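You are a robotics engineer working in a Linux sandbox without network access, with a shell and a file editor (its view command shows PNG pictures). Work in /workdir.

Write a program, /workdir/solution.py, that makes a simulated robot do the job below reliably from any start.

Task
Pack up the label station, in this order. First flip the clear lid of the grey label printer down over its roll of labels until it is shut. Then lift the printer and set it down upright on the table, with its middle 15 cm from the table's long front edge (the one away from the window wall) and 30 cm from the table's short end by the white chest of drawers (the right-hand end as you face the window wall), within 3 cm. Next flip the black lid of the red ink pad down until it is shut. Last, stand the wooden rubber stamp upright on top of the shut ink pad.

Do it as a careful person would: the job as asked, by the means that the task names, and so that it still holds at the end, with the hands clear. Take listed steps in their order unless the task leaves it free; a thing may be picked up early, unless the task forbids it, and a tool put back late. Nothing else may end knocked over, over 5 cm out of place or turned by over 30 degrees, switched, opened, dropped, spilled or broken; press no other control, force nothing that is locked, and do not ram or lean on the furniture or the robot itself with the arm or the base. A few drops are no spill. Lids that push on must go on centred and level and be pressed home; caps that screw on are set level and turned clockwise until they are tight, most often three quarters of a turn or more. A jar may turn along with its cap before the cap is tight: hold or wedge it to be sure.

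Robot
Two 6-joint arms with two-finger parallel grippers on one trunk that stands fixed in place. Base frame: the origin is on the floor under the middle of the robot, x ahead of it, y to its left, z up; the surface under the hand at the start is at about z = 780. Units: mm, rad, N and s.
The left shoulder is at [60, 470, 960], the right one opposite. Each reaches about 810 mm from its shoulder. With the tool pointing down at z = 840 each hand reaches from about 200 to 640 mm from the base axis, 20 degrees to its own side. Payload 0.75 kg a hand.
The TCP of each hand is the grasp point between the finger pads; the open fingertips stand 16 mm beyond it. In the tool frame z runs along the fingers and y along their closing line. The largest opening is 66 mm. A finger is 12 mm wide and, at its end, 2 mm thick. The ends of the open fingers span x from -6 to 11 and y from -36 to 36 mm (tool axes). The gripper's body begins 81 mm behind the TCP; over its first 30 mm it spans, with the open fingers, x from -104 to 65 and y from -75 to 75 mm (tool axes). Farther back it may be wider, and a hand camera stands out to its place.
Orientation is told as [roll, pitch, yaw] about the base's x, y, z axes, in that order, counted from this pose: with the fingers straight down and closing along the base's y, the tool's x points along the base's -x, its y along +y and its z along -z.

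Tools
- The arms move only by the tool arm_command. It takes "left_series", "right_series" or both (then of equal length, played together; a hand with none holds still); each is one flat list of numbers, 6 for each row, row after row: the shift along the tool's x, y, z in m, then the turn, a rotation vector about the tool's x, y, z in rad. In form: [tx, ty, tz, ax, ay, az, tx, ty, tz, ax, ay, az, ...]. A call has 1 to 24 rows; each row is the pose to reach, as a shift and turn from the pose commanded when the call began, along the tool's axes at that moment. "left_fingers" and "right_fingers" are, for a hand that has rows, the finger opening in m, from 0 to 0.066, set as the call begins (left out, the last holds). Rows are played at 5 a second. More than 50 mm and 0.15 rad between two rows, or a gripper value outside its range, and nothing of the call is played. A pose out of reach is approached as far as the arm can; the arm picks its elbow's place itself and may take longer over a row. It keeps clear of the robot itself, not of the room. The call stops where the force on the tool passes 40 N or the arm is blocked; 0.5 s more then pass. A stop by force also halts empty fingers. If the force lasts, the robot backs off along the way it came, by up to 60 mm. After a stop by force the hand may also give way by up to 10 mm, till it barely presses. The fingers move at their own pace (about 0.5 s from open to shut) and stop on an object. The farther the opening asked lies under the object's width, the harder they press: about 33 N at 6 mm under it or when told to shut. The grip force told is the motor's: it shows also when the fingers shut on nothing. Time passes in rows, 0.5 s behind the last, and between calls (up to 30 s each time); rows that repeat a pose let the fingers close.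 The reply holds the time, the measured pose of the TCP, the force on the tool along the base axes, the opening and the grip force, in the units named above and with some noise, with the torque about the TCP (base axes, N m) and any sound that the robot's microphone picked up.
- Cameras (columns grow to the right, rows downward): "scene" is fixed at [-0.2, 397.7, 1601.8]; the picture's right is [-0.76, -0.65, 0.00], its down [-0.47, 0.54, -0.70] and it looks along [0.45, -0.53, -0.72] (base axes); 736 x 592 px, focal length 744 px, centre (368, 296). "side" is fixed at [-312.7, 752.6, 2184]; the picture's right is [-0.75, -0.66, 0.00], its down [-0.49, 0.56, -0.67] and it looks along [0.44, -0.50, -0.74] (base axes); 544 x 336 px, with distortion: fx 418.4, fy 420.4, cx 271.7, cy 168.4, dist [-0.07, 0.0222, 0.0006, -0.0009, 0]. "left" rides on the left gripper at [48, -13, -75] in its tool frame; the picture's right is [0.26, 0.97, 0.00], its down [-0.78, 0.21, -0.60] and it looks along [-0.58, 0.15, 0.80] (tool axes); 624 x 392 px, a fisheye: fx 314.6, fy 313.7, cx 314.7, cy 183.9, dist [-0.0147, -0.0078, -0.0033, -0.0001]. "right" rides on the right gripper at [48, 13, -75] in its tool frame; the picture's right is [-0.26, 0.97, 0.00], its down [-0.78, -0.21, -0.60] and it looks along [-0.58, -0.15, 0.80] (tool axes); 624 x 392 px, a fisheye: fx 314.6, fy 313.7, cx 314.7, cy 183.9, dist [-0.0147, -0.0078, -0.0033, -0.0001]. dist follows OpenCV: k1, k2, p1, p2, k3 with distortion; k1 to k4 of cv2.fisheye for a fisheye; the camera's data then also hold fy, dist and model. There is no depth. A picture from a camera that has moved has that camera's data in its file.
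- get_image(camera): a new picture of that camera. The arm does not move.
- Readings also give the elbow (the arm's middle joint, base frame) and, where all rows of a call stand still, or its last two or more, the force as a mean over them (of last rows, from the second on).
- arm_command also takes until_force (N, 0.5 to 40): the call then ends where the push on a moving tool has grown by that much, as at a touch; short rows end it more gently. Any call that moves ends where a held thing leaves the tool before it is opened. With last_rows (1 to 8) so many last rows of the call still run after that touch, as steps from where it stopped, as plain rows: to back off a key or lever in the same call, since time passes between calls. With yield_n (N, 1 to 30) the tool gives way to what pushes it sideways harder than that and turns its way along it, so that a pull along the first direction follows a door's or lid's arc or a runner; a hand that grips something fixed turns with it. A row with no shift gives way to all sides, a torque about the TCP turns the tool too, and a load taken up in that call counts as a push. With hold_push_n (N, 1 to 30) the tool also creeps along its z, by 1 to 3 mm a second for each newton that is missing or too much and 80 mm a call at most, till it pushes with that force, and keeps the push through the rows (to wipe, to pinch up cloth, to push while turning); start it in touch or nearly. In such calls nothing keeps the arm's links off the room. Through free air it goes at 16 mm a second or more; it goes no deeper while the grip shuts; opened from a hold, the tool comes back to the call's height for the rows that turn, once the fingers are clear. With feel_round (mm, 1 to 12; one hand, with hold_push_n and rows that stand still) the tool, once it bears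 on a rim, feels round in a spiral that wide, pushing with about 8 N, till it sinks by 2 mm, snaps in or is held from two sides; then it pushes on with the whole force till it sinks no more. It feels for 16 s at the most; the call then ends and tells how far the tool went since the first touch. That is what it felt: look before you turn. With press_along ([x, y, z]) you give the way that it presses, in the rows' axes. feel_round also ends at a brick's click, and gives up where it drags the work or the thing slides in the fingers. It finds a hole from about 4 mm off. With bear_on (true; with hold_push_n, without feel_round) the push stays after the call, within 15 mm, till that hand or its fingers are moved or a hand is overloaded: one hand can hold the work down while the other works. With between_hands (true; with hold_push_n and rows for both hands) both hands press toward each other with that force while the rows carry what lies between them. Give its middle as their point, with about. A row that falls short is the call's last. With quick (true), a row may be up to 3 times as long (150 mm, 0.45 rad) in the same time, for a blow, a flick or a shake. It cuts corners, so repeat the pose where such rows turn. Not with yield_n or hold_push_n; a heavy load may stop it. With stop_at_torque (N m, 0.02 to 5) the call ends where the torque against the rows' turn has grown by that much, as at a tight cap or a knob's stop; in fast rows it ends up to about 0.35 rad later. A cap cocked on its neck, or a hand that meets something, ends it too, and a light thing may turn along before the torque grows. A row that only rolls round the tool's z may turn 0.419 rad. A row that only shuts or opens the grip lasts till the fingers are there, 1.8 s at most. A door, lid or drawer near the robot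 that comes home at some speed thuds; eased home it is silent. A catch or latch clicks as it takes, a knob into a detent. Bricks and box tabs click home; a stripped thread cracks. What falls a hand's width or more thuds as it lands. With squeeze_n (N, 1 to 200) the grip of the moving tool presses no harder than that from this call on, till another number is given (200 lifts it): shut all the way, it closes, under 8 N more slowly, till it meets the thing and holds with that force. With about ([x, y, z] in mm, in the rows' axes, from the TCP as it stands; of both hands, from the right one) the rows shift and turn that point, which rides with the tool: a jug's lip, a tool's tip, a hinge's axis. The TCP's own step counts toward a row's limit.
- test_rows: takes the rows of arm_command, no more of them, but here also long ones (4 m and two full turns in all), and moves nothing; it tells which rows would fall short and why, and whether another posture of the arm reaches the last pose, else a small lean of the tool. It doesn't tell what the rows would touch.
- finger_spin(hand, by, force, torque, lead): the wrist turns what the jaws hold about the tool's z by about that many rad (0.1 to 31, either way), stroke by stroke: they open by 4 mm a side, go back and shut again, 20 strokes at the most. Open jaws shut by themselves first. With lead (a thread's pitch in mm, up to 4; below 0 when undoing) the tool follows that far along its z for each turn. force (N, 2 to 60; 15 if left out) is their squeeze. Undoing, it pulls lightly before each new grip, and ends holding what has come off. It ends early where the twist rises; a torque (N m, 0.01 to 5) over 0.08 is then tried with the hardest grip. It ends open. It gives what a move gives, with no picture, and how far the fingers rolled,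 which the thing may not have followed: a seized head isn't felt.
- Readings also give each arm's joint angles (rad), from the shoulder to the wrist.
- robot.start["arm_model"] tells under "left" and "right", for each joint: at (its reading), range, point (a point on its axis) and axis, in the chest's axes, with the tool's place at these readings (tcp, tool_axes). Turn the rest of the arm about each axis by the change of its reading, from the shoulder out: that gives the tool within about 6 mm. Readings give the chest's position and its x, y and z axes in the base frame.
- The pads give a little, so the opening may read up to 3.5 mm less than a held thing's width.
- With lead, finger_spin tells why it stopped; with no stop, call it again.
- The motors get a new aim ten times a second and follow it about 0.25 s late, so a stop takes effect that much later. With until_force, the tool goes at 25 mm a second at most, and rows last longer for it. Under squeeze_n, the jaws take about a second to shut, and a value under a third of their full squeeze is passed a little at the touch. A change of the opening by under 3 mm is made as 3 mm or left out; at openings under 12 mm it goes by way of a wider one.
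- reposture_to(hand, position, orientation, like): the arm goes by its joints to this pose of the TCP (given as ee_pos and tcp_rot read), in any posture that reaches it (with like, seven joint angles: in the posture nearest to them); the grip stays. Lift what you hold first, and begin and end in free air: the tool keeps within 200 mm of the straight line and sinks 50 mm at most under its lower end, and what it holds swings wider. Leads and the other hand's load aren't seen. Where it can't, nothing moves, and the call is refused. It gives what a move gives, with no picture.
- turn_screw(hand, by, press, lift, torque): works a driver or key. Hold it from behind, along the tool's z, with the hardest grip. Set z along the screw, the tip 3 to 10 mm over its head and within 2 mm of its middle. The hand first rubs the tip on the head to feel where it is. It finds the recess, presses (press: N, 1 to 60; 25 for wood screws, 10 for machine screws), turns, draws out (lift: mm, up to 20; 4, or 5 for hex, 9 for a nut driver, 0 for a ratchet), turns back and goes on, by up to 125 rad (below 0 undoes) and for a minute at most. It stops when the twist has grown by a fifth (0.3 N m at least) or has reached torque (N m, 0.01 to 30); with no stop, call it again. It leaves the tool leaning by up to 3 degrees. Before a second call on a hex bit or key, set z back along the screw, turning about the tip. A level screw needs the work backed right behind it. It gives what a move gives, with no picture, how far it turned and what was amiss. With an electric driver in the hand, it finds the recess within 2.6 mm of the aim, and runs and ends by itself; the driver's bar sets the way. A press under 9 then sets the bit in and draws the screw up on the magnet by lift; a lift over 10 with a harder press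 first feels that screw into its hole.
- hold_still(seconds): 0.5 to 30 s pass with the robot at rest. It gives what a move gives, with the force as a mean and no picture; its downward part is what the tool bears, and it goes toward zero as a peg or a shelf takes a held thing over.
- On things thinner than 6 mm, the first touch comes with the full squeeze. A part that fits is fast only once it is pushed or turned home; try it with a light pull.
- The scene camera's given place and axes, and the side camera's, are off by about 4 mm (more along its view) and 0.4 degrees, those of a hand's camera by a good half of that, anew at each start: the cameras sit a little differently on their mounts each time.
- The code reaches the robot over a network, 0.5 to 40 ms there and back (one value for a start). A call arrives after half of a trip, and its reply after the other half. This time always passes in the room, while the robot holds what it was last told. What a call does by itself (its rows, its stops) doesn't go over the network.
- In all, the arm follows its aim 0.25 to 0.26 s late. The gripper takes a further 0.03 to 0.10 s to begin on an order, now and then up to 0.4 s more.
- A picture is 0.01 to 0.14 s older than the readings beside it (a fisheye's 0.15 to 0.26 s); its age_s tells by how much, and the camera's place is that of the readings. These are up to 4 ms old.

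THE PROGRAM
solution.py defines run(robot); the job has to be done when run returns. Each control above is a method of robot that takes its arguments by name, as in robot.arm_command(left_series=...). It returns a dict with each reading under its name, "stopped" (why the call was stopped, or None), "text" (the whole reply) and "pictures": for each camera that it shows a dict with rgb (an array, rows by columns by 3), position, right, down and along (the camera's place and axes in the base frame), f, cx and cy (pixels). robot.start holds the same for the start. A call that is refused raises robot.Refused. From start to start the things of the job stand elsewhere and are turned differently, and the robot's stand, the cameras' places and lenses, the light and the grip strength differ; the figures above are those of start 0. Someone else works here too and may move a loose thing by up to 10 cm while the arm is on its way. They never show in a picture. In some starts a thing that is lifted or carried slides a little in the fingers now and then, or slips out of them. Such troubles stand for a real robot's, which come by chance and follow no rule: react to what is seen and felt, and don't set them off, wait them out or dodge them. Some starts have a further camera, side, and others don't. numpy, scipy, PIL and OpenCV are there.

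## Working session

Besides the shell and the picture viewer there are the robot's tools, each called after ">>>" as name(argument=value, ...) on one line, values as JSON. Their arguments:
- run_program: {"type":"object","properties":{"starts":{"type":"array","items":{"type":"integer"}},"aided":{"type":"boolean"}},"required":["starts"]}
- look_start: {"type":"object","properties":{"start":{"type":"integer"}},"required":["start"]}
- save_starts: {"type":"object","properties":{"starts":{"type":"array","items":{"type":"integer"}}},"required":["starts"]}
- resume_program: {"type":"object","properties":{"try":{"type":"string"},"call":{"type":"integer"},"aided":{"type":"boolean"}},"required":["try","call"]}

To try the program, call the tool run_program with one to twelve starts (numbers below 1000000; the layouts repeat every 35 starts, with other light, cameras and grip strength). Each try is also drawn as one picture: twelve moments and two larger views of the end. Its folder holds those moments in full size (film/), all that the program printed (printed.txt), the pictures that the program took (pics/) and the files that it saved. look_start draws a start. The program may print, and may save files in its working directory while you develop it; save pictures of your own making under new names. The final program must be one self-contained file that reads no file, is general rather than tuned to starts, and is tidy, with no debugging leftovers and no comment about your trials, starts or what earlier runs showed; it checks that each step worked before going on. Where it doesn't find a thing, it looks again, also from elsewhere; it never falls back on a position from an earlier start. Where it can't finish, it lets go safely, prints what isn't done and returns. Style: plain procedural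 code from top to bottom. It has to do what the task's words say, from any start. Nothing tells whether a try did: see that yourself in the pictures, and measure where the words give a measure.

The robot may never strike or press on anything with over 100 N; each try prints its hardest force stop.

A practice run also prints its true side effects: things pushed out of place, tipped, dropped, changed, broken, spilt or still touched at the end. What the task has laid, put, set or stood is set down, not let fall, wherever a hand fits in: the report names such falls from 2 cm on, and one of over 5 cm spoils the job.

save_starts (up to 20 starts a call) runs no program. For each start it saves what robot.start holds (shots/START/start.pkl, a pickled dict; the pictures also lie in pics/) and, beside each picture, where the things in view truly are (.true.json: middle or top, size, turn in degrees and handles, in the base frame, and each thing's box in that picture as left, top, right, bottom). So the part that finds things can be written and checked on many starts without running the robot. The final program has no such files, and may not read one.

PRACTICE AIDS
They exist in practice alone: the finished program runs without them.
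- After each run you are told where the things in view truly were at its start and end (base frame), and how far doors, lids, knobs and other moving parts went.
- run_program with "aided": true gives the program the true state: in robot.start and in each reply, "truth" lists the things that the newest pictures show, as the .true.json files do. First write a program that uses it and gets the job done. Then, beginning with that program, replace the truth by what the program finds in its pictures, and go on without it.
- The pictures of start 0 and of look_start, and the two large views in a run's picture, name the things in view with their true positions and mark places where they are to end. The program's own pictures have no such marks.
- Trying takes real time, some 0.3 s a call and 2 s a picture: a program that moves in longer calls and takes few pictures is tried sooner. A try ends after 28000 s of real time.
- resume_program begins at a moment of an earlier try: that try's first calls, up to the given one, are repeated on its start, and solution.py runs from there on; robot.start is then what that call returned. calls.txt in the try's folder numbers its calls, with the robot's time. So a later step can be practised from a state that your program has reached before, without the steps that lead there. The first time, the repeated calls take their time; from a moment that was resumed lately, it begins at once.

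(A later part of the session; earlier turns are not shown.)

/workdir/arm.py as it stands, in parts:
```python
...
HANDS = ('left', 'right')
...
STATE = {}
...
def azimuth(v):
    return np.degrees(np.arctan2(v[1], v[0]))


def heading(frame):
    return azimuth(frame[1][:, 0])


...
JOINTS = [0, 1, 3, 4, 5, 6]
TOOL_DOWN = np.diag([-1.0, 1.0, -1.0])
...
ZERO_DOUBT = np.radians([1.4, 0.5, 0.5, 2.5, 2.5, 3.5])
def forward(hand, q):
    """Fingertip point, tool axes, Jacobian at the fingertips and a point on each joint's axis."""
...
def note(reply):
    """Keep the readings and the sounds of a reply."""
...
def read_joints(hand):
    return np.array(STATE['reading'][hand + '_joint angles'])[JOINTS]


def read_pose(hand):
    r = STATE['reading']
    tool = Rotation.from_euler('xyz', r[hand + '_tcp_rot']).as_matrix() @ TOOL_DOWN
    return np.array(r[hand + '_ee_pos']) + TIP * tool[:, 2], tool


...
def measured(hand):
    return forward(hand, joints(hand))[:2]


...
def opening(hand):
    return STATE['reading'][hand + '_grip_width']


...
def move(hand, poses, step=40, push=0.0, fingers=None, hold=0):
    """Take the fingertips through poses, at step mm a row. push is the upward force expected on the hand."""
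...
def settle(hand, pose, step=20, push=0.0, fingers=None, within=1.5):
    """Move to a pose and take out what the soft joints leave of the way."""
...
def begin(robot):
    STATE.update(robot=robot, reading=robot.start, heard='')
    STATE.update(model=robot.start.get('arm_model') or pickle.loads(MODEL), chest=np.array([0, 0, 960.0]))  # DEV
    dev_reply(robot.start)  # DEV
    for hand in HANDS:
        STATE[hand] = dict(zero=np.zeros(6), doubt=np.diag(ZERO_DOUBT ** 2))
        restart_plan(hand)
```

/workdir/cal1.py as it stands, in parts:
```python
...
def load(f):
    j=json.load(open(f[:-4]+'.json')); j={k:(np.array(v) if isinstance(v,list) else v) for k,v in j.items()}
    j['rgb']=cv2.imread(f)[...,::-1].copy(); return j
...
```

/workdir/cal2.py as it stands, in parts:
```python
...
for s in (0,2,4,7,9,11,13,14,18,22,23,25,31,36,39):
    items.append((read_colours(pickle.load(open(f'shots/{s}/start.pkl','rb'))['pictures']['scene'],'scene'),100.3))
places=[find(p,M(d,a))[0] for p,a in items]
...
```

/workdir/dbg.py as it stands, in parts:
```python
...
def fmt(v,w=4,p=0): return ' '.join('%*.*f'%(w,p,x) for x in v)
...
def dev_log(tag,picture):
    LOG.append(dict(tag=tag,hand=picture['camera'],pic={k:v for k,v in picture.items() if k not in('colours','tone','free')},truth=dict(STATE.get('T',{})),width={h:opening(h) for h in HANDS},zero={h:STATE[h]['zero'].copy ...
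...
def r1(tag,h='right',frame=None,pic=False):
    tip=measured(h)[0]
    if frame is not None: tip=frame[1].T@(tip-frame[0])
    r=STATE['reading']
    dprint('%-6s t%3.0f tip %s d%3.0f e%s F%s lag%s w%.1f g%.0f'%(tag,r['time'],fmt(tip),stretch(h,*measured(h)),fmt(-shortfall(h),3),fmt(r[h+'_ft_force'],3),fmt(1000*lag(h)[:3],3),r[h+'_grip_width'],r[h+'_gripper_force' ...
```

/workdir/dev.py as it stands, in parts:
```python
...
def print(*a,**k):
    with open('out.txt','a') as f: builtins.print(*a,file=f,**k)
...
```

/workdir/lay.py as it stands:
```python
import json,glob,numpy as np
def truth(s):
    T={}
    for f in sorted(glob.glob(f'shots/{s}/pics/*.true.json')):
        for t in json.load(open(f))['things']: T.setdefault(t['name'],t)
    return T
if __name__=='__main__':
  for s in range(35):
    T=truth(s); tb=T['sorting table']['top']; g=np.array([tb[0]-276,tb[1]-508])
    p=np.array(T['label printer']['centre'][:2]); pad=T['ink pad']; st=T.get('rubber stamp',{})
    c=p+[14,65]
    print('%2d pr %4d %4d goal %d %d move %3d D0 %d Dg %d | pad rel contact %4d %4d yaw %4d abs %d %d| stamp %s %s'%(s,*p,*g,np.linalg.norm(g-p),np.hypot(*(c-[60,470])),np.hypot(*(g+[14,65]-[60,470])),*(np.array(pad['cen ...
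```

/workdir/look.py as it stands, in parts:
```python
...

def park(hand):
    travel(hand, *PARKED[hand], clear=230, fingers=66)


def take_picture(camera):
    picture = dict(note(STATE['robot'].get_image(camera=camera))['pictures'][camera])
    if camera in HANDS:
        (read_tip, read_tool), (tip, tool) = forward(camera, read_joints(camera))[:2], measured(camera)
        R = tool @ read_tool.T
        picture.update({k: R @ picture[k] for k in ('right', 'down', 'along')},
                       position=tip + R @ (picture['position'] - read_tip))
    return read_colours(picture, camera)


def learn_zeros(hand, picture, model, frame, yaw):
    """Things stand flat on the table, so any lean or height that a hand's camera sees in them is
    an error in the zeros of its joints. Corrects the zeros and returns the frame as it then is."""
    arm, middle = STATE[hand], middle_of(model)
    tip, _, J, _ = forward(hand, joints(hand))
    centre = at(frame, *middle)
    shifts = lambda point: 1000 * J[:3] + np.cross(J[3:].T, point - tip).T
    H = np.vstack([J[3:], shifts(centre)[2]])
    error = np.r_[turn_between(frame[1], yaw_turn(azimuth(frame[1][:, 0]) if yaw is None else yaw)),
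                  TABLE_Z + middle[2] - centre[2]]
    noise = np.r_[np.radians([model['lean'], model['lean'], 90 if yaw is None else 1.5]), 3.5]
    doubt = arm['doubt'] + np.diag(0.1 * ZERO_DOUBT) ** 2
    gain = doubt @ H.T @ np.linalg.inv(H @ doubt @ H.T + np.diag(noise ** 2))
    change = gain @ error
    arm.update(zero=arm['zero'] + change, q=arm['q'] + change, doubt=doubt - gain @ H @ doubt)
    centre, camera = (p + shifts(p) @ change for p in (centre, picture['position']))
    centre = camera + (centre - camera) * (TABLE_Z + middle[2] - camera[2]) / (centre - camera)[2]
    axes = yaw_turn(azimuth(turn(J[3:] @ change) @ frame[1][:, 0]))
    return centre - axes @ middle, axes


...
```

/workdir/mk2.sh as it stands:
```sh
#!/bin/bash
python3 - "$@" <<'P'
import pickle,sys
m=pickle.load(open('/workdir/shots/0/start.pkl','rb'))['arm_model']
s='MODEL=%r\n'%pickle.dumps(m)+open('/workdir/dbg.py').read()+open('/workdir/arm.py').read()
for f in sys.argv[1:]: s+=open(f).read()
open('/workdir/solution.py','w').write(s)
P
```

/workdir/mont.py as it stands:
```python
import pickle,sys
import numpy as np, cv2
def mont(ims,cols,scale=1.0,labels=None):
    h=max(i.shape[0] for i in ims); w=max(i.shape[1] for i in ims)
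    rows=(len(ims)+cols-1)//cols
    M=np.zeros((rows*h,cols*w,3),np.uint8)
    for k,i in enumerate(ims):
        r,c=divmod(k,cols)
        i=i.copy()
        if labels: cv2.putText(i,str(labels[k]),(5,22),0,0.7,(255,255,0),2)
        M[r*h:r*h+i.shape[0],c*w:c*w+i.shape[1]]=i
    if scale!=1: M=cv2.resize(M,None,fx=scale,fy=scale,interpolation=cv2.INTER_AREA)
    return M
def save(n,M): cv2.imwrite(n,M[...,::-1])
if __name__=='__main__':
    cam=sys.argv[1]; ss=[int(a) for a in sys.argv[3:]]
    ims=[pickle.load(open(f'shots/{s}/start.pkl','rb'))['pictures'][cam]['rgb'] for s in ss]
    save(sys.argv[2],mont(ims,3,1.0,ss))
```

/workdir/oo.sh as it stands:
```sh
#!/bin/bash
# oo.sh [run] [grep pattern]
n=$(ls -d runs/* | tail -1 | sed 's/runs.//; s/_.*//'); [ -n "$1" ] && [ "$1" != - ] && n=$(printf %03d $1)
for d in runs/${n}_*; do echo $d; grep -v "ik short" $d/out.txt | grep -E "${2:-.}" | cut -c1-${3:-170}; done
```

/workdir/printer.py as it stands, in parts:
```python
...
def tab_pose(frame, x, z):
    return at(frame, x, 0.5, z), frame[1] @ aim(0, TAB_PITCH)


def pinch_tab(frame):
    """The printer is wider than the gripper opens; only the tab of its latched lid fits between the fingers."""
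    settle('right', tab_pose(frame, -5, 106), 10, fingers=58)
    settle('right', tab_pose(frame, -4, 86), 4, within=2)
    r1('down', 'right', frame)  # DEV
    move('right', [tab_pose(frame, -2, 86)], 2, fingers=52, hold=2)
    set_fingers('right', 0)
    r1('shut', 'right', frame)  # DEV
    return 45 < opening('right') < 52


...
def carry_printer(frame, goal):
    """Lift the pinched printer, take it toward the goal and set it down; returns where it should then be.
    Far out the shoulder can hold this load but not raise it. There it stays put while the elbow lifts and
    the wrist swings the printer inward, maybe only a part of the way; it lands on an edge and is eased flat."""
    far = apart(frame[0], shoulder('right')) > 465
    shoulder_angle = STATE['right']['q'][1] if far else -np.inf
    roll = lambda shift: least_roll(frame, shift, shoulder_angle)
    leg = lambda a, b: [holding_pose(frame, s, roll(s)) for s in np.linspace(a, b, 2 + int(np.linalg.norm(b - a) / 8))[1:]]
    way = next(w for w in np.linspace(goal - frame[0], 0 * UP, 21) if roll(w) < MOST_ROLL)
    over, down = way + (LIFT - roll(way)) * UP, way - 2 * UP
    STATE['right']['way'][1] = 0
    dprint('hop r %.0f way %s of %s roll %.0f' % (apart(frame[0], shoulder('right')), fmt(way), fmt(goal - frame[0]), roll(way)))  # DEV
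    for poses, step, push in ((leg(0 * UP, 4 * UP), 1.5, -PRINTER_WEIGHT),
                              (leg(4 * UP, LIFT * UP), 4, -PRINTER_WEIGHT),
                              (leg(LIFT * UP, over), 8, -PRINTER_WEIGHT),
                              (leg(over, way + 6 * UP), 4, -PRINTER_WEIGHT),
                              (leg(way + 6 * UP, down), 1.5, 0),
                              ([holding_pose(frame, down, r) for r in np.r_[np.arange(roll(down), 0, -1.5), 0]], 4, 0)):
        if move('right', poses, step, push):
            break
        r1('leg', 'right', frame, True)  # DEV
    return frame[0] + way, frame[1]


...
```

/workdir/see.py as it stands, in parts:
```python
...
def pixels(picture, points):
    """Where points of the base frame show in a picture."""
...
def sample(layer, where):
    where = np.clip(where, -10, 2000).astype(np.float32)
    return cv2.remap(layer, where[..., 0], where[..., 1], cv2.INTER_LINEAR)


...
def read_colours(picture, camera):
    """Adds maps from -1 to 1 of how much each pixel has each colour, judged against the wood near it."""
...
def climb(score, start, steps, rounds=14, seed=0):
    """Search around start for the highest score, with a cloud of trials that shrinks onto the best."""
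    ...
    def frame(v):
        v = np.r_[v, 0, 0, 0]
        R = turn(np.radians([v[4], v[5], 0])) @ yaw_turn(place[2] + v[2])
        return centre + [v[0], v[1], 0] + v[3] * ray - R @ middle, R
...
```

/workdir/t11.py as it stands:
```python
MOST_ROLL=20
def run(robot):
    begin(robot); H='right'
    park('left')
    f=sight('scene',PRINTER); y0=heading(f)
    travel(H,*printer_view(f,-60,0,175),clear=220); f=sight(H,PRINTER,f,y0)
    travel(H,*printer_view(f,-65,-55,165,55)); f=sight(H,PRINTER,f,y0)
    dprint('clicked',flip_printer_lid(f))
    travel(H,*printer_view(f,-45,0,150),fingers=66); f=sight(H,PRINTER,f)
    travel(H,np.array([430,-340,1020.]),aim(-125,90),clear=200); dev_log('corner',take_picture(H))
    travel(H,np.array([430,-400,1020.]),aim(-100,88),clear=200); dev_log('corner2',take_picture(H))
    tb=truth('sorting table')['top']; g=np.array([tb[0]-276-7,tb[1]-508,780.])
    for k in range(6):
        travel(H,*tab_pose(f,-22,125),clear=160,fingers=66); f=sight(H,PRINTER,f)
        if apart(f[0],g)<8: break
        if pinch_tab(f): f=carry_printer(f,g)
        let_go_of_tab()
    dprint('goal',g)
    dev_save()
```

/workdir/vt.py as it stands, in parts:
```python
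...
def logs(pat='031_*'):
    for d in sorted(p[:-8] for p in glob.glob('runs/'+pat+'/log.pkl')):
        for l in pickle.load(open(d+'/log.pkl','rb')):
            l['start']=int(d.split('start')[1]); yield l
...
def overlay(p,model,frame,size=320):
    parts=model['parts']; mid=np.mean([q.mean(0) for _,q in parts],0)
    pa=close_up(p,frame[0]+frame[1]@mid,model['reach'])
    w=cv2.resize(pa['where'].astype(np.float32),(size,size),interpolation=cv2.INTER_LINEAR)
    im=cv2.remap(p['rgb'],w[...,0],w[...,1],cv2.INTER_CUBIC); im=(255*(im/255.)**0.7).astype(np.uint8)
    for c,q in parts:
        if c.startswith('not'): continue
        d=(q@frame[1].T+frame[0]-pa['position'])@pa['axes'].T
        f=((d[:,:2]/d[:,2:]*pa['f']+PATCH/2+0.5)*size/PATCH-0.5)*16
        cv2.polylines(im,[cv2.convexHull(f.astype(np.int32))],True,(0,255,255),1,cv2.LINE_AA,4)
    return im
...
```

View /workdir/v/a.png

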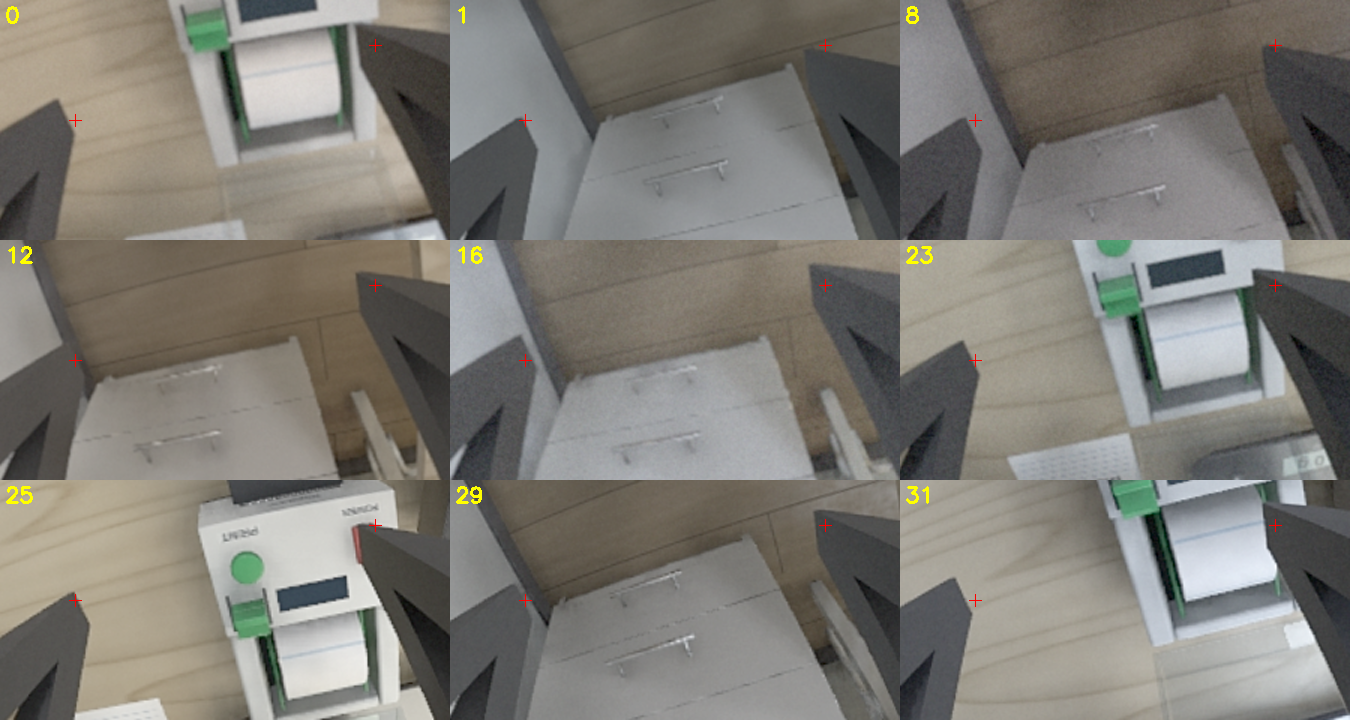

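```bash
cd /workdir && cat > fm.py <<'P'
exec(open('vt.py').read())
from scipy.optimize import least_squares
P=[]
for s in range(35):
    st=pickle.load(open(f'shots/{s}/start.pkl','rb'))
    for h in HANDS:
        p=dict(st['pictures'][h]); R=Rotation.from_euler('xyz', st[h+'_tcp_rot']).as_matrix() @ TOOL_DOWN
        for k in('right','down','along'): p[k]=R.T@p[k]
        p['position']=R.T@(p['position']-np.array(st[h+'_ee_pos'])); p['h']=h; p['s']=s
        p['L']=np.log(cv2.GaussianBlur(p['rgb'].astype(np.float32).mean(2),(0,0),1.0)+6)
        P.append(p)
def outline(v):
    xa,xb,xc,xd,yd,yc=v
    return np.array([[xd,yd,-4],[xa,33,16],[xb,33,16],[xc,yc,-9]])
def edge_points(o,n=(10,5,12)):
    pts=[];ds=[]
    for sg in(1,-1):
        q=o*[1,sg,1]
        for a,b,k in zip(q,q[1:],n):
            t=np.linspace(0.1,0.9,k)[:,None]; pts.append(a+(b-a)*t); ds.append(np.tile(sg*(b-a)*0.01,(k,1)))
    return np.vstack(pts),np.vstack(ds)
def geom(p,o,d):
    pts,ds=edge_points(o); a=pixels(p,pts-d); t=pixels(p,pts+ds-d)-a; t/=np.linalg.norm(t,axis=1,keepdims=True)
    return a,np.c_[t[:,1],-t[:,0]]
def score(p,o,d,w=2):
    a,n=geom(p,o,d); L=sample(p['L'],np.stack([a+w*n,a-w*n]))
    return np.clip(L[0]-L[1],-0.3,0.5).mean()
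def back(p,uv,plane_axis,val):
    return least_squares(lambda X:np.r_[pixels(p,X)-uv,10*(X[plane_axis]-val)],[0,0,10.]).x
if __name__=='__main__':
    p=[p for p in P if p['s']==29 and p['h']=='right'][0]
    for uv in((211,141),(221,163),(414,90),(416,110)): print(back(p,np.array(uv),2,16))
    print(back(p,np.array((209,230)),1,-33),back(p,np.array((470,217)),1,33))
    print(back(p,np.array((170,155)),2,-4),back(p,np.array((470,98)),2,-4),back(p,np.array((170,155)),2,6),back(p,np.array((470,98)),2,6))
P
python3 fm.py
```

```text
[  9.2 -34.6  16. ]
[ -0.  -34.8  16. ]
[ 9.9 34.2 16. ]
[ 2.9 34.1 16. ]
[ -4.3 -33.  -13.8] [ -0.1  33.  -31.3]
[ 17.3 -38.4  -4. ] [13.4 44.6 -4. ] [ 13.  -45.5   6. ] [ 8.5 49.2  6. ]
```

```bash
cd /workdir && cat > fm2.py <<'P'
exec(open('fm.py').read().split("if __name__")[0])
from scipy.optimize import minimize
def outline(v,h):
    xa,xb,yt,xc,xd1,yd1,xd2,yd2=v
    o=np.array([[[xd1,yd1,-4],[xa,yt,16],[xb,yt,16],[xc,33,-14]],[[xc,-33,-14],[xb,-yt,16],[xa,-yt,16],[xd2,-yd2,-4]]])
    return o if h=='right' else o[:,::-1]*[1,-1,1]
def edge_points(o):
    t=np.linspace(0.08,0.92,10)[:,None,None,None]
    return (o[:,:-1]+t*(o[:,1:]-o[:,:-1])).reshape(-1,3), np.broadcast_to(0.01*(o[:,1:]-o[:,:-1]),(10,2,3,3)).reshape(-1,3)
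def fit(p,o,d0=None):
    best=None
    for w,sp in((3,2.0),):
        d,sc=climb(lambda d:score(p,o,d,w)-0.002*np.sum((d/2.5)**2),np.zeros(3) if d0 is None else d0,(2,2,2),10)
    d,sc=climb(lambda d:score(p,o,d,1.5)-0.001*np.sum((d/2.5)**2),d,(.6,.6,.6),8)
    return d,sc
v=np.array([9.6,1.4,34.3,-3,13.4,44.6,17.3,38.4])
p=[p for p in P if p['s']==31 and p['h']=='right'][0]
sg=np.sign(max((score(p,outline(v,'right'),d) for d in np.random.randn(200,3)*2),key=abs)); print('sign',sg)
if sg<0:
    g0=geom
    def geom(p,o,d):
        a,n=g0(p,o,d); return a,-n
for it in range(3):
    R=[fit(p,outline(v,p['h'])) for p in P]
    good=[(p,d) for p,(d,sc) in zip(P,R) if sc>0.25]
    D=np.array([d for _,d in good]); m=D.mean(0)
    print(it,len(good),'mean',m,'sd',D.std(0),'score',np.mean([sc for _,sc in R if sc>0.25]))
    D=D-m*[1,1,1]
    f=lambda v:np.mean([score(p,outline(v,p['h']),d,1.2) for (p,_),d in zip(good,D)])
    v,sc=climb(f,v,np.ones(8)*0.8,12); print(np.round(v,2).tolist(),sc)
R=[fit(p,outline(v,p['h'])) for p in P]
ims=[]
for p,(d,sc) in list(zip(P,R)):
    if p['s'] in(0,16,23,25,31,8):
        i=cv2.resize((255*(p['rgb']/255.)**0.6).astype(np.uint8),None,fx=1.3,fy=1.3,interpolation=cv2.INTER_CUBIC)
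        for u in geom(p,outline(v,p['h']),d)[0]: cv2.circle(i,tuple(((u+0.5)*1.3*16-8).astype(int)),12,(255,0,0),-1,cv2.LINE_AA,4)
        i=i[90:290,190:630].copy(); cv2.putText(i,'%d %s %.2f'%(p['s'],fmt(d,4,1),sc),(100,190),0,0.55,(255,255,0),2); ims.append(i)
save('v/a.png',mont(ims,3))
P
time python3 fm2.py
```

```text
sign -1.0
0 61 mean [ 2.6  0.2 -1.1] sd [2.  1.9 3. ] score 0.36933852715003235
[7.9, -1.61, 33.91, -5.31, 11.59, 43.4, 14.43, 36.56] 0.3644674
1 67 mean [ 0.4  0.1 -1.6] sd [1.9 1.6 2.9] score 0.40711646760748266
[8.49, -1.48, 33.33, -6.03, 11.8, 43.99, 14.29, 36.16] 0.3920776
2 68 mean [ 0.2  0.  -0.9] sd [1.8 1.3 2.2] score 0.4167712955354316
[8.69, -1.3, 33.01, -6.41, 12.05, 44.45, 14.09, 36.81] 0.4042974
real	0m46.853s
user	0m45.932s
sys	0m0.175s
```

View /workdir/v/a.png

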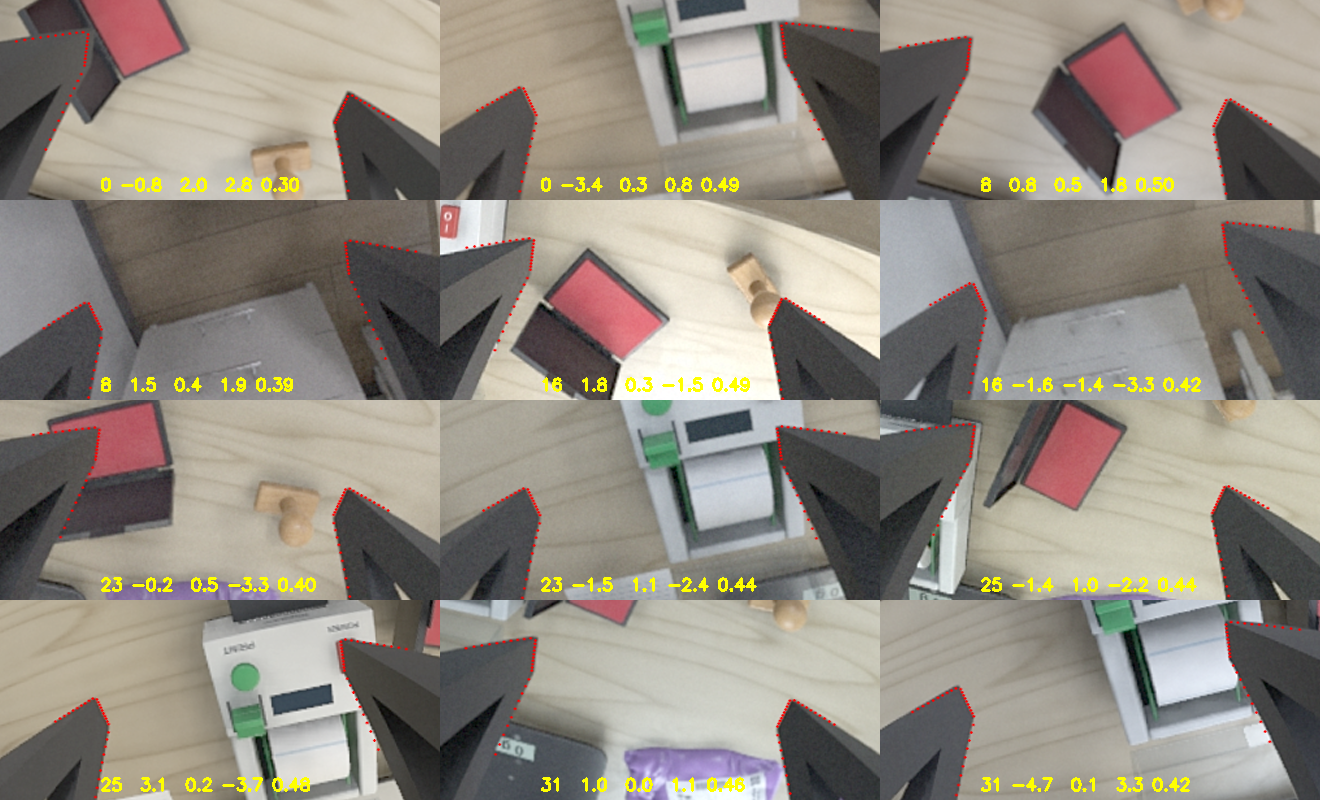

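```bash
cd /workdir && cat > fm3.py <<'P'
exec(open('fm2.py').read().split("v=np.array([9.6")[0])
g0=geom
def geom(p,o,d):
    a,n=g0(p,o,d); return a,-n
def outline(v,h):
    xa,xb,xa2,xb2,xc,xc2,xd1,xd2=v
    o=np.array([[[xd1,43,-4],[xa,33,16],[xb,33,16],[xc,33,-10]],[[xc2,-33,-10],[xb2,-33,16],[xa2,-33,16],[xd2,-38,-4]]])
    return o if h=='right' else o[:,::-1]*[1,-1,1]
v=np.array([8.7,-1.3,8.7,-1.3,-5,-5.7,12.2,14])
for it in range(4):
    R=[fit(p,outline(v,p['h'])) for p in P]
    good=[(p,d) for p,(d,sc) in zip(P,R) if sc>0.25]
    D=np.array([d for _,d in good]); m=D.mean(0)
    print(it,len(good),'mean',m,'sd',D.std(0),'score',np.mean([sc for _,sc in R if sc>0.25]))
    D=D-m*[1,0,0]
    f=lambda v:np.mean([score(p,outline(v,p['h']),d,1.0) for (p,_),d in zip(good,D)])
    v,sc=climb(f,v,np.ones(8)*0.5,14); print(np.round(v,2).tolist(),sc)
P
time python3 fm3.py
```

```text
0 69 mean [0. 0. 0.] sd [1.9 1.4 2.6] score 0.4197155391932687
[8.67, -1.91, 8.64, -1.02, -4.3, -6.32, 12.34, 13.76] 0.3886832
1 70 mean [-0.1  0.   0.1] sd [1.8 1.4 2.3] score 0.42078996351404446
[8.76, -1.74, 8.64, -1.05, -3.95, -6.5, 12.52, 13.72] 0.38898534
2 70 mean [ 0.   0.1 -0. ] sd [1.9 1.3 2.3] score 0.4223250074473608
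[8.78, -1.6, 8.55, -1.26, -3.98, -6.67, 12.5, 13.68] 0.3908825
3 70 mean [-0.1  0.1  0.2] sd [1.8 1.3 2.2] score 0.4218751557299026
[8.86, -1.57, 8.61, -1.26, -3.69, -6.59, 12.59, 13.75] 0.39021742
real	0m55.509s
user	0m55.413s
sys	0m0.091s
```

```bash
cd /workdir && python3 - <<'P'
s=open('look.py').read()
a=s.index('def take_picture'); b=s.index('def learn_zeros')
s=s[:a]+'''def learn_mount(hand, picture):
    """Where the open fingers show in a hand's picture tells how its camera is shifted on its mount."""
    edges = FINGER_EDGES if hand == 'right' else FINGER_EDGES[:, ::-1] * [1, -1, 1]
    tip, tool = measured(hand)
    points = tip + np.linspace(edges[:, :-1], edges[:, 1:], 12).reshape(12, -1, 3) @ tool.T
    along = np.diff(pixels(picture, points), axis=0)[1:]
    outside = along[..., ::-1] * [-1, 1] / np.linalg.norm(along, axis=-1, keepdims=True)
    light = np.log(cv2.GaussianBlur(picture['rgb'].astype(np.float32).mean(axis=2), (0, 0), 1.0) + 6)

    def contrast(shift, width):
        where = pixels(picture, points[1:-1] - tool @ shift)
        step = sample(light, where + width * outside) - sample(light, where - width * outside)
        return np.clip(step, -0.3, 0.5).mean() - 0.0002 * shift @ shift
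    shift, _ = climb(lambda s: contrast(s, 3), np.zeros(3), (2.5, 2, 2.5), 10)
    shift, fit = climb(lambda s: contrast(s, 1.2), shift, (0.6, 0.6, 0.6), 8)
    dprint('  mount', hand, fmt(shift, 4, 1), '%.2f' % fit)  # DEV
    if fit > STATE[hand]['mount fit']:
        STATE[hand].update({'mount': shift, 'mount fit': fit})


def take_picture(camera):
    picture = dict(note(STATE['robot'].get_image(camera=camera))['pictures'][camera])
    if camera in HANDS:
        (read_tip, read_tool), (tip, tool) = forward(camera, read_joints(camera))[:2], measured(camera)
        R = tool @ read_tool.T
        picture.update({k: R @ picture[k] for k in ('right', 'down', 'along')},
                       position=tip + R @ (picture['position'] - read_tip))
        if opening(camera) > 65:
            learn_mount(camera, picture)
        picture['position'] = picture['position'] + tool @ STATE[camera]['mount']
    return read_colours(picture, camera)


'''+s[b:]
s=s.replace('''

def park(hand):''','''FINGER_EDGES = np.array([[(12.6, 43, -20), (8.8, 33, 0), (-1.5, 33, 0), (-3.8, 33, -26)],
                         [(-6.6, -33, -26), (-1.3, -33, 0), (8.6, -33, 0), (13.7, -38, -20)]])


def park(hand):''',1)
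s=s.replace("azimuth(frame[1][:, 0]) if yaw is None","heading(frame) if yaw is None")
open('look.py','w').write(s)
s=open('arm.py').read()
s=s.replace("STATE[hand] = dict(zero=np.zeros(6), doubt=np.diag(ZERO_DOUBT ** 2))","STATE[hand] = {'zero': np.zeros(6), 'doubt': np.diag(ZERO_DOUBT ** 2), 'mount': np.zeros(3), 'mount fit': 0.2}")
open('arm.py','w').write(s)
P
cat > /tmp/g.py <<'P'
exec(open('vt.py').read()); exec(open('look.py').read())
dprint=lambda *a: out.append(' '.join(a[2:]))
last=None; out=[]
for l in logs('03[4-7]_*'):
    if l['hand']!='right' or l['width']['right']<65: continue
    if l['start']!=last:
        if out: print(last,' | '.join(out[:6]))
        out=[]; last=l['start']
    STATE['right']={'zero':l['zero']['right'],'mount fit':0}; q=np.zeros(7); q[JOINTS]=l['q']['right']
    STATE['reading']={'right_joint angles':q}
    t=time.time(); learn_mount('right',l['pic']); t=time.time()-t
print(last,' | '.join(out[:6]),t)
P
python3 /tmp/g.py
```

```text
1  3.3  0.7 -2.6 0.49 |  3.6  0.5 -3.4 0.48 |  3.5  0.9 -2.9 0.48 |  1.4 -1.1  4.5 0.18 |  3.1  1.6 -3.5 0.33 |  4.0  0.6 -3.4 0.44
16 -1.4 -1.1 -3.6 0.46 | -1.4 -1.6 -3.0 0.36 | -1.1 -1.0 -3.1 0.49 | -0.9 -0.5 -1.2 0.10 | -1.6 -0.6 -3.5 0.23 | -1.3 -1.1 -2.5 0.45
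29 -1.7 -0.2  1.4 0.49 | -1.9 -0.2  1.5 0.44 | -1.3 -0.2  0.9 0.50 | -0.8 -0.3  1.3 0.16 | -1.4 -0.2  0.3 0.16 | -1.8 -0.3  0.6 0.49
41  4.8 -1.8 -3.0 0.43 |  4.7 -1.8 -2.4 0.46 |  4.8 -2.2 -2.4 0.42 |  5.3 -1.0 -1.1 0.14 |  4.3 -2.1 -2.5 0.35 |  4.7 -1.8 -2.2 0.48
45 -1.1  0.1 -1.8 0.48 | -0.9  0.3 -1.0 0.46 | -1.2 -0.7 -0.9 0.50 | -0.9  0.1 -0.0 0.16 | -1.2 -0.1 -1.7 0.18 | -0.5  0.2 -1.2 0.49
16 -1.3 -0.9 -3.9 0.46 | -1.3 -0.9 -3.0 0.34 | -1.1 -1.0 -4.0 0.48 | -1.7 -0.7 -3.3 0.35 | -1.8 -0.8 -3.2 0.25 | -1.5 -0.6 -3.8 0.44
25  2.5  0.4 -3.0 0.49 |  3.1  0.4 -3.7 0.37 |  2.3  0.2 -3.8 0.50 |  2.8  0.4 -4.1 0.45 |  3.0  0.4 -4.3 0.46 |  2.8 -0.3 -2.9 0.50
16 -1.9 -1.4 -3.2 0.46 | -1.9 -1.2 -3.1 0.35 | -1.7 -1.4 -3.3 0.48 | -2.4 -0.5 -3.3 0.35 | -1.0 -0.8 -3.7 0.24 | -1.2 -1.0 -3.6 0.45
25  2.4  0.0 -3.2 0.49 |  2.8  1.0 -3.9 0.36 |  2.0 -0.1 -3.1 0.50 |  2.6  0.5 -3.0 0.46 |  2.7  0.5 -4.1 0.46 |  2.9 -0.3 -3.4 0.49 0.035712480545043945
```

```bash
cd /workdir && python3 - <<'P'
s=open('printer.py').read()
s=s.replace("""    settle('right', tab_pose(frame, -5, 106), 10, fingers=58)
    settle('right', tab_pose(frame, -4, 86), 4, within=2)
    r1('down', 'right', frame)  # DEV
    move('right', [tab_pose(frame, -2, 86)], 2, fingers=52, hold=2)
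""","""    settle('right', tab_pose(frame, -3, 106), 10, fingers=58)
    move('right', [tab_pose(frame, -2.5, 87)], 4, hold=1)
    r1('down', 'right', frame); dev_log('down', take_picture('right'))  # DEV
    move('right', [tab_pose(frame, -2, 86)], 2, fingers=52, hold=2)
""")
s=s.replace("r1('leg', 'right', frame, True)  # DEV","if step > 2: r1('leg', 'right', frame, True)  # DEV")
open('printer.py','w').write(s)
P
./mk2.sh see.py look.py printer.py t11.py && python3 -c "import solution"
```

```text
(no output)
```

>>> run_program(starts=[16,25,41,29], aided=true)

```text
start 16: the program ran to its end; ended at 100 s after 61 calls; force stops 0; side effects: none; picture: runs/038_start16/film.png
truly, at the start (base frame, mm): printer lid middle [563.0, -15.0, 890.0], turned to 105.0 degrees (shut 0.0, open 105.0); label printer middle [415.0, -15.0, 820.0], turned -90.0 degrees; sorting table top [756.0, 308.0, 780.0], turned -90.0 degrees; ink pad lid middle [498.0, 134.0, 822.0], turned to 100.3 degrees (shut 0.0, open 178.0); rubber stamp middle [396.0, 294.0, 819.0], turned 51.0 degrees; ink pad middle [457.0, 159.0, 787.0], turned -121.0 degrees; printer power switch middle [366.0, 25.0, 859.0], turned to -12.0 degrees (shut -12.0, open 12.0); print key middle [367.0, -55.0, 858.0], slid to -0.0 (shut 0.0, open 3.0); printer lid latch middle [402.0, -60.0, 864.0], slid to -0.0 (shut 0.0, open 6.0); label roll middle [459.0, -15.0, 828.0], turned 0.0 degrees
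truly, at the end (base frame, mm): printer lid middle [517.0, -193.0, 868.0], turned to -0.0 degrees (shut 0.0, open 105.0); label printer middle [462.0, -194.0, 820.0], turned -89.0 degrees; sorting table top [756.0, 308.0, 780.0], turned -90.0 degrees; ink pad lid middle [498.0, 134.0, 822.0], turned to 100.3 degrees (shut 0.0, open 178.0); rubber stamp middle [396.0, 294.0, 819.0], turned 51.0 degrees; ink pad middle [457.0, 159.0, 787.0], turned -121.0 degrees; printer lid latch middle [450.0, -239.0, 864.0], slid to -0.0 (shut 0.0, open 6.0); print key middle [415.0, -235.0, 858.0], slid to -0.0 (shut 0.0, open 3.0); printer power switch middle [412.0, -155.0, 859.0], turned to -12.0 degrees (shut -12.0, open 12.0); label roll middle [522.0, -190.0, 828.0], turned -179.0 degrees; delivery card middle [680.0, -210.0, 780.0], turned -90.0 degrees; parcel scale tare button middle [705.0, -51.0, 809.0], slid to -0.0 (shut 0.0, open 2.0)
truly, parts that move: printer lid turns from 0 (shut) to 105 (open) degrees: 105 at the start, -0 to 105 on the way, -0 at the end; ink pad lid turns from 0 (shut) to 178 (open) degrees: 100.3 at the start, 100.3 to 100.3 on the way, 100.3 at the end; printer power switch turns from -12 (shut) to 12 (open) degrees: -12 at the start, -12 to -12 on the way, -12 at the end; print key slides from 0 (shut) to 3 (open) mm: -0 at the start, -0 to -0 on the way, -0 at the end; printer lid latch slides from 0 (shut) to 6 (open) mm: -0 at the start, -0 to 3.1 on the way, -0 at the end; parcel scale tare button slides from 0 (shut) to 2 (open) mm: -0 at the start, -0 to -0 on the way, -0 at the end

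start 25: the program ran to its end; ended at 115 s after 83 calls; force stops 0; side effects: none; picture: runs/038_start25/film.png
truly, at the start (base frame, mm): printer lid middle [594.0, -93.0, 890.0], turned to 105.0 degrees (shut 0.0, open 105.0); label printer middle [446.0, -93.0, 820.0], turned -90.0 degrees; sorting table top [656.0, 207.0, 780.0], turned -90.0 degrees; ink pad lid middle [369.0, 21.0, 822.0], turned to 100.3 degrees (shut 0.0, open 178.0); rubber stamp middle [270.0, 193.0, 819.0], turned 54.0 degrees; ink pad middle [381.0, 68.0, 787.0], turned 166.0 degrees; print key middle [398.0, -133.0, 858.0], slid to -0.0 (shut 0.0, open 3.0); printer lid latch middle [433.0, -138.0, 864.0], slid to -0.0 (shut 0.0, open 6.0); printer power switch middle [397.0, -53.0, 859.0], turned to -12.0 degrees (shut -12.0, open 12.0); label roll middle [490.0, -93.0, 828.0], turned 0.0 degrees; parcel scale tare button middle [605.0, -151.0, 809.0], slid to -0.0 (shut 0.0, open 2.0); delivery card middle [580.0, -310.0, 780.0], turned -90.0 degrees
truly, at the end (base frame, mm): printer lid middle [430.0, -310.0, 868.0], turned to -0.0 degrees (shut 0.0, open 105.0); label printer middle [375.0, -311.0, 820.0], turned -88.0 degrees; sorting table top [656.0, 207.0, 780.0], turned -90.0 degrees; ink pad lid middle [369.0, 21.0, 822.0], turned to 100.3 degrees (shut 0.0, open 178.0); rubber stamp middle [270.0, 193.0, 819.0], turned 54.0 degrees; ink pad middle [381.0, 68.0, 787.0], turned 166.0 degrees; printer lid latch middle [364.0, -357.0, 864.0], slid to -0.0 (shut 0.0, open 6.0); printer power switch middle [326.0, -273.0, 859.0], turned to -12.0 degrees (shut -12.0, open 12.0); print key middle [329.0, -353.0, 858.0], slid to -0.0 (shut 0.0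, open 3.0); label roll middle [431.0, -307.0, 828.0], turned -178.0 degrees; delivery card middle [580.0, -310.0, 780.0], turned -90.0 degrees; parcel scale tare button middle [605.0, -151.0, 809.0], slid to -0.0 (shut 0.0, open 2.0); mailing bag middle [647.0, 425.0, 795.0], turned -70.0 degrees
truly, parts that move: printer lid turns from 0 (shut) to 105 (open) degrees: 105 at the start, -0 to 105 on the way, -0 at the end; ink pad lid turns from 0 (shut) to 178 (open) degrees: 100.3 at the start, 100.3 to 100.3 on the way, 100.3 at the end; print key slides from 0 (shut) to 3 (open) mm: -0 at the start, -0 to -0 on the way, -0 at the end; printer lid latch slides from 0 (shut) to 6 (open) mm: -0 at the start, -0 to 0.7 on the way, -0 at the end; printer power switch turns from -12 (shut) to 12 (open) degrees: -12 at the start, -12 to -12 on the way, -12 at the end; parcel scale tare button slides from 0 (shut) to 2 (open) mm: -0 at the start, -0 to -0 on the way, -0 at the end; booking dial turns from -45 (shut) to 45 (open) degrees: 45 at the start, 45 to 45 on the way, 45 at the end; clear key slides from 0 (shut) to 3 (open) mm: -0 at the start, -0 to -0 on the way, -0 at the end

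start 41: the program ran to its end; ended at 94 s after 60 calls; force stops 0; side effects: none; picture: runs/038_start41/film.png
truly, at the start (base frame, mm): printer lid middle [592.0, -71.0, 890.0], turned to 105.0 degrees (shut 0.0, open 105.0); label printer middle [444.0, -71.0, 820.0], turned -90.0 degrees; sorting table top [756.0, 257.0, 780.0], turned -90.0 degrees; ink pad lid middle [472.0, 38.0, 822.0], turned to 100.3 degrees (shut 0.0, open 178.0); rubber stamp middle [524.0, 258.0, 819.0], turned -112.0 degrees; ink pad middle [497.0, 79.0, 787.0], turned 149.0 degrees; printer power switch middle [395.0, -31.0, 859.0], turned to -12.0 degrees (shut -12.0, open 12.0); print key middle [396.0, -111.0, 858.0], slid to -0.0 (shut 0.0, open 3.0); printer lid latch middle [431.0, -116.0, 864.0], slid to -0.0 (shut 0.0, open 6.0); label roll middle [488.0, -71.0, 828.0], turned 0.0 degrees
truly, at the end (base frame, mm): printer lid middle [528.0, -248.0, 868.0], turned to -0.0 degrees (shut 0.0, open 105.0); label printer middle [473.0, -250.0, 820.0], turned -88.0 degrees; sorting table top [756.0, 257.0, 780.0], turned -90.0 degrees; ink pad lid middle [472.0, 38.0, 822.0], turned to 100.3 degrees (shut 0.0, open 178.0); rubber stamp middle [524.0, 258.0, 819.0], turned -112.0 degrees; ink pad middle [497.0, 79.0, 787.0], turned 149.0 degrees; printer lid latch middle [462.0, -295.0, 864.0], slid to -0.0 (shut 0.0, open 6.0); print key middle [427.0, -292.0, 858.0], slid to -0.0 (shut 0.0, open 3.0); printer power switch middle [423.0, -212.0, 859.0], turned to -12.0 degrees (shut -12.0, open 12.0); label roll middle [534.0, -247.0, 828.0], turned -178.0 degrees; delivery card middle [680.0, -260.0, 780.0], turned -90.0 degrees; parcel scale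 tare button middle [705.0, -101.0, 809.0], slid to -0.0 (shut 0.0, open 2.0)
truly, parts that move: printer lid turns from 0 (shut) to 105 (open) degrees: 105 at the start, -0 to 105 on the way, -0 at the end; ink pad lid turns from 0 (shut) to 178 (open) degrees: 100.3 at the start, 100.3 to 100.3 on the way, 100.3 at the end; printer power switch turns from -12 (shut) to 12 (open) degrees: -12 at the start, -12 to -12 on the way, -12 at the end; print key slides from 0 (shut) to 3 (open) mm: -0 at the start, -0 to -0 on the way, -0 at the end; printer lid latch slides from 0 (shut) to 6 (open) mm: -0 at the start, -0 to 1.9 on the way, -0 at the end; parcel scale tare button slides from 0 (shut) to 2 (open) mm: -0 at the start, -0 to -0 on the way, -0 at the end; clear key slides from 0 (shut) to 3 (open) mm: -0 at the start, -0 to -0 on the way, -0 at the end

start 29: the program ran to its end; ended at 91 s after 62 calls; force stops 0; side effects: none; picture: runs/038_start29/film.png
truly, at the start (base frame, mm): printer lid middle [613.0, -67.0, 890.0], turned to 105.0 degrees (shut 0.0, open 105.0); label printer middle [465.0, -67.0, 820.0], turned -90.0 degrees; sorting table top [706.0, 307.0, 780.0], turned -90.0 degrees; ink pad lid middle [447.0, 117.0, 822.0], turned to 100.3 degrees (shut 0.0, open 178.0); rubber stamp middle [329.0, 327.0, 819.0], turned -41.0 degrees; ink pad middle [460.0, 164.0, 787.0], turned 164.0 degrees; printer power switch middle [416.0, -27.0, 859.0], turned to -12.0 degrees (shut -12.0, open 12.0); print key middle [417.0, -107.0, 858.0], slid to -0.0 (shut 0.0, open 3.0); printer lid latch middle [452.0, -112.0, 864.0], slid to -0.0 (shut 0.0, open 6.0); label roll middle [509.0, -67.0, 828.0], turned 0.0 degrees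; mailing bag middle [665.0, 291.0, 793.0], turned -164.0 degrees
truly, at the end (base frame, mm): printer lid middle [472.0, -199.0, 868.0], turned to 0.3 degrees (shut 0.0, open 105.0); label printer middle [417.0, -200.0, 820.0], turned -89.0 degrees; sorting table top [706.0, 307.0, 780.0], turned -90.0 degrees; ink pad lid middle [447.0, 117.0, 822.0], turned to 100.3 degrees (shut 0.0, open 178.0); rubber stamp middle [329.0, 327.0, 819.0], turned -41.0 degrees; ink pad middle [460.0, 164.0, 787.0], turned 164.0 degrees; printer lid latch middle [405.0, -245.0, 864.0], slid to -0.0 (shut 0.0, open 6.0); print key middle [370.0, -241.0, 858.0], slid to -0.0 (shut 0.0, open 3.0); printer power switch middle [368.0, -161.0, 859.0], turned to -12.0 degrees (shut -12.0, open 12.0); label roll middle [478.0, -199.0, 828.0], turned -179.0 degrees; delivery card middle [630.0, -210.0, 780.0], turned -90.0 degrees; parcel scale tare button middle [655.0, -51.0, 809.0], slid to -0.0 (shut 0.0, open 2.0)
truly, parts that move: printer lid turns from 0 (shut) to 105 (open) degrees: 105 at the start, -0 to 105 on the way, 0.3 at the end; ink pad lid turns from 0 (shut) to 178 (open) degrees: 100.3 at the start, 100.3 to 100.3 on the way, 100.3 at the end; printer power switch turns from -12 (shut) to 12 (open) degrees: -12 at the start, -12 to -12 on the way, -12 at the end; print key slides from 0 (shut) to 3 (open) mm: -0 at the start, -0 to -0 on the way, -0 at the end; printer lid latch slides from 0 (shut) to 6 (open) mm: -0 at the start, -0 to 3.3 on the way, -0 at the end; parcel scale tare button slides from 0 (shut) to 2 (open) mm: -0 at the start, -0 to -0 on the way, -0 at the end; clear key slides from 0 (shut) to 3 (open) mm: -0 at the start, -0 to -0 on the way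, -0 at the end; booking dial turns from -45 (shut) to 45 (open) degrees: 45 at the start, 45 to 45 on the way, 45 at the end
```

```bash
cd /workdir && ./oo.sh - 'hop|click|down|shut|stopped|goal' 135
```

```text
runs/038_start16
  >> ['heard: click']
click0 t 21 tip   23  -35  106 d448 e  1  -0   5 F -3  -2  10 lag  2  -5  -2 w0.0 g22 
clicked True
down   t 51 tip   -1   -1   85 d567 e  1  -1  -2 F  3   4   6 lag  1  14 -16 w58.0 g0 
shut   t 54 tip    1   -1   83 d566 e  3  -1  -3 F  6   9   9 lag  2  12   1 w47.5 g28 
hop r 580 way   34 -127    0 of   49 -181    0 roll 19
down   t 80 tip   -3   -2   87 d492 e -0  -2   0 F  3   3   8 lag  5  -1 -10 w57.9 g0 
shut   t 82 tip   -3   -1   87 d492 e -1  -1   1 F -9  -7   3 lag  5  -1  -3 w49.2 g28 
hop r 511 way   20  -57    0 of   20  -57    0 roll 7
goal [ 473. -200.  780.]
runs/038_start25
  >> ['heard: click']
click3 t 20 tip   21  -33  103 d415 e -1   2   4 F  3   2   8 lag  2 -16  -4 w0.0 g26 
clicked True
down   t 42 tip   -4   -2   86 d527 e -2  -2  -1 F  4   4   8 lag -2 -11 -16 w57.7 g0 
shut   t 44 tip   -5    1   84 d526 e -3   0  -2 F -6  -8   5 lag  3 -11  -5 w49.1 g34 
hop r 543 way  -23  -77    0 of  -65 -221    0 roll 19
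down   t 68 tip   -1    2   89 d451 e  1   1   2 F  3   3   6 lag -0 -13  -6 w58.1 g0 
shut   t 71 tip   -1    1   87 d451 e  1   0   1 F-10  -9   2 lag -1 -12  -2 w49.1 g34 
hop r 467 way  -20  -78    0 of  -35 -141    0 roll 19
down   t 96 tip   -2   -0   88 d387 e  0  -1   1 F  3   2   7 lag  3 -15  -4 w58.1 g0 
shut   t 99 tip   -2    0   86 d386 e  0  -0  -0 F  3   4   8 lag  1 -12   1 w49.5 g32 
hop r 402 way  -13  -67    0 of  -13  -67    0 roll 0
goal [ 373. -301.  780.]
runs/038_start29
  >> ['heard: click']
click3 t 21 tip   24  -37  104 d447 e  2  -2   5 F  3  -0  14 lag -1 -16  -6 w0.0 g26 
clicked True
down   t 44 tip   -4   -1   93 d555 e -2  -2   6 F 12  17  14 lag  5  12 -17 w58.1 g1 
shut   t 47 tip   -3    1   92 d554 e -1   0   6 F -1  -1   5 lag  5   9  -2 w49.4 g33 
hop r 573 way  -23  -75    0 of  -41 -137    0 roll 19
down   t 70 tip    1    2   87 d484 e  3   1   0 F  3   4   7 lag  0   8 -12 w57.5 g0 
shut   t 73 tip    2    1   86 d484 e  4   1   0 F  2   2   7 lag  1   7  -4 w49.6 g33 
hop r 500 way  -13  -61    0 of  -13  -61    0 roll 15
goal [ 423. -201.  780.]
runs/038_start41
  >> ['heard: click']
click0 t 22 tip   23  -36  104 d427 e  1  -1   3 F  3   2  10 lag  4  -3  -0 w0.0 g20 
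clicked True
down   t 45 tip   -3   -1   88 d536 e -0  -2   1 F  5   5   6 lag  3  10  -2 w58.0 g0 
shut   t 48 tip   -3    0   87 d536 e -1  -0   1 F -5  -4   4 lag  5   8   7 w49.2 g26 
hop r 552 way   20 -117    0 of   30 -179    0 roll 19
down   t 72 tip   -2   -1   89 d471 e  1  -1   2 F  4   2   6 lag  6   3  -4 w58.0 g0 
shut   t 75 tip    0    1   88 d471 e  2   0   2 F -2  -1   4 lag  7   4   2 w49.4 g26 
hop r 490 way   16  -68    0 of   16  -68    0 roll 11
goal [ 473. -251.  780.]
```

```bash
cd /workdir && cat > /tmp/f.py <<'P'
exec(open('vt.py').read())
ims=[];lab=[]
for l in logs('038_*'):
    if l['tag']!='down': continue
    i=(255*(l['pic']['rgb']/255.)**0.6).astype(np.uint8)[50:230,120:460]
    ims.append(cv2.resize(i,None,fx=1.45,fy=1.45,interpolation=cv2.INTER_CUBIC)); lab.append(l['start'])
save('v/a.png',mont(ims[:9],3,1.0,lab))
P
python3 /tmp/f.py && echo made
```

```text
made
```

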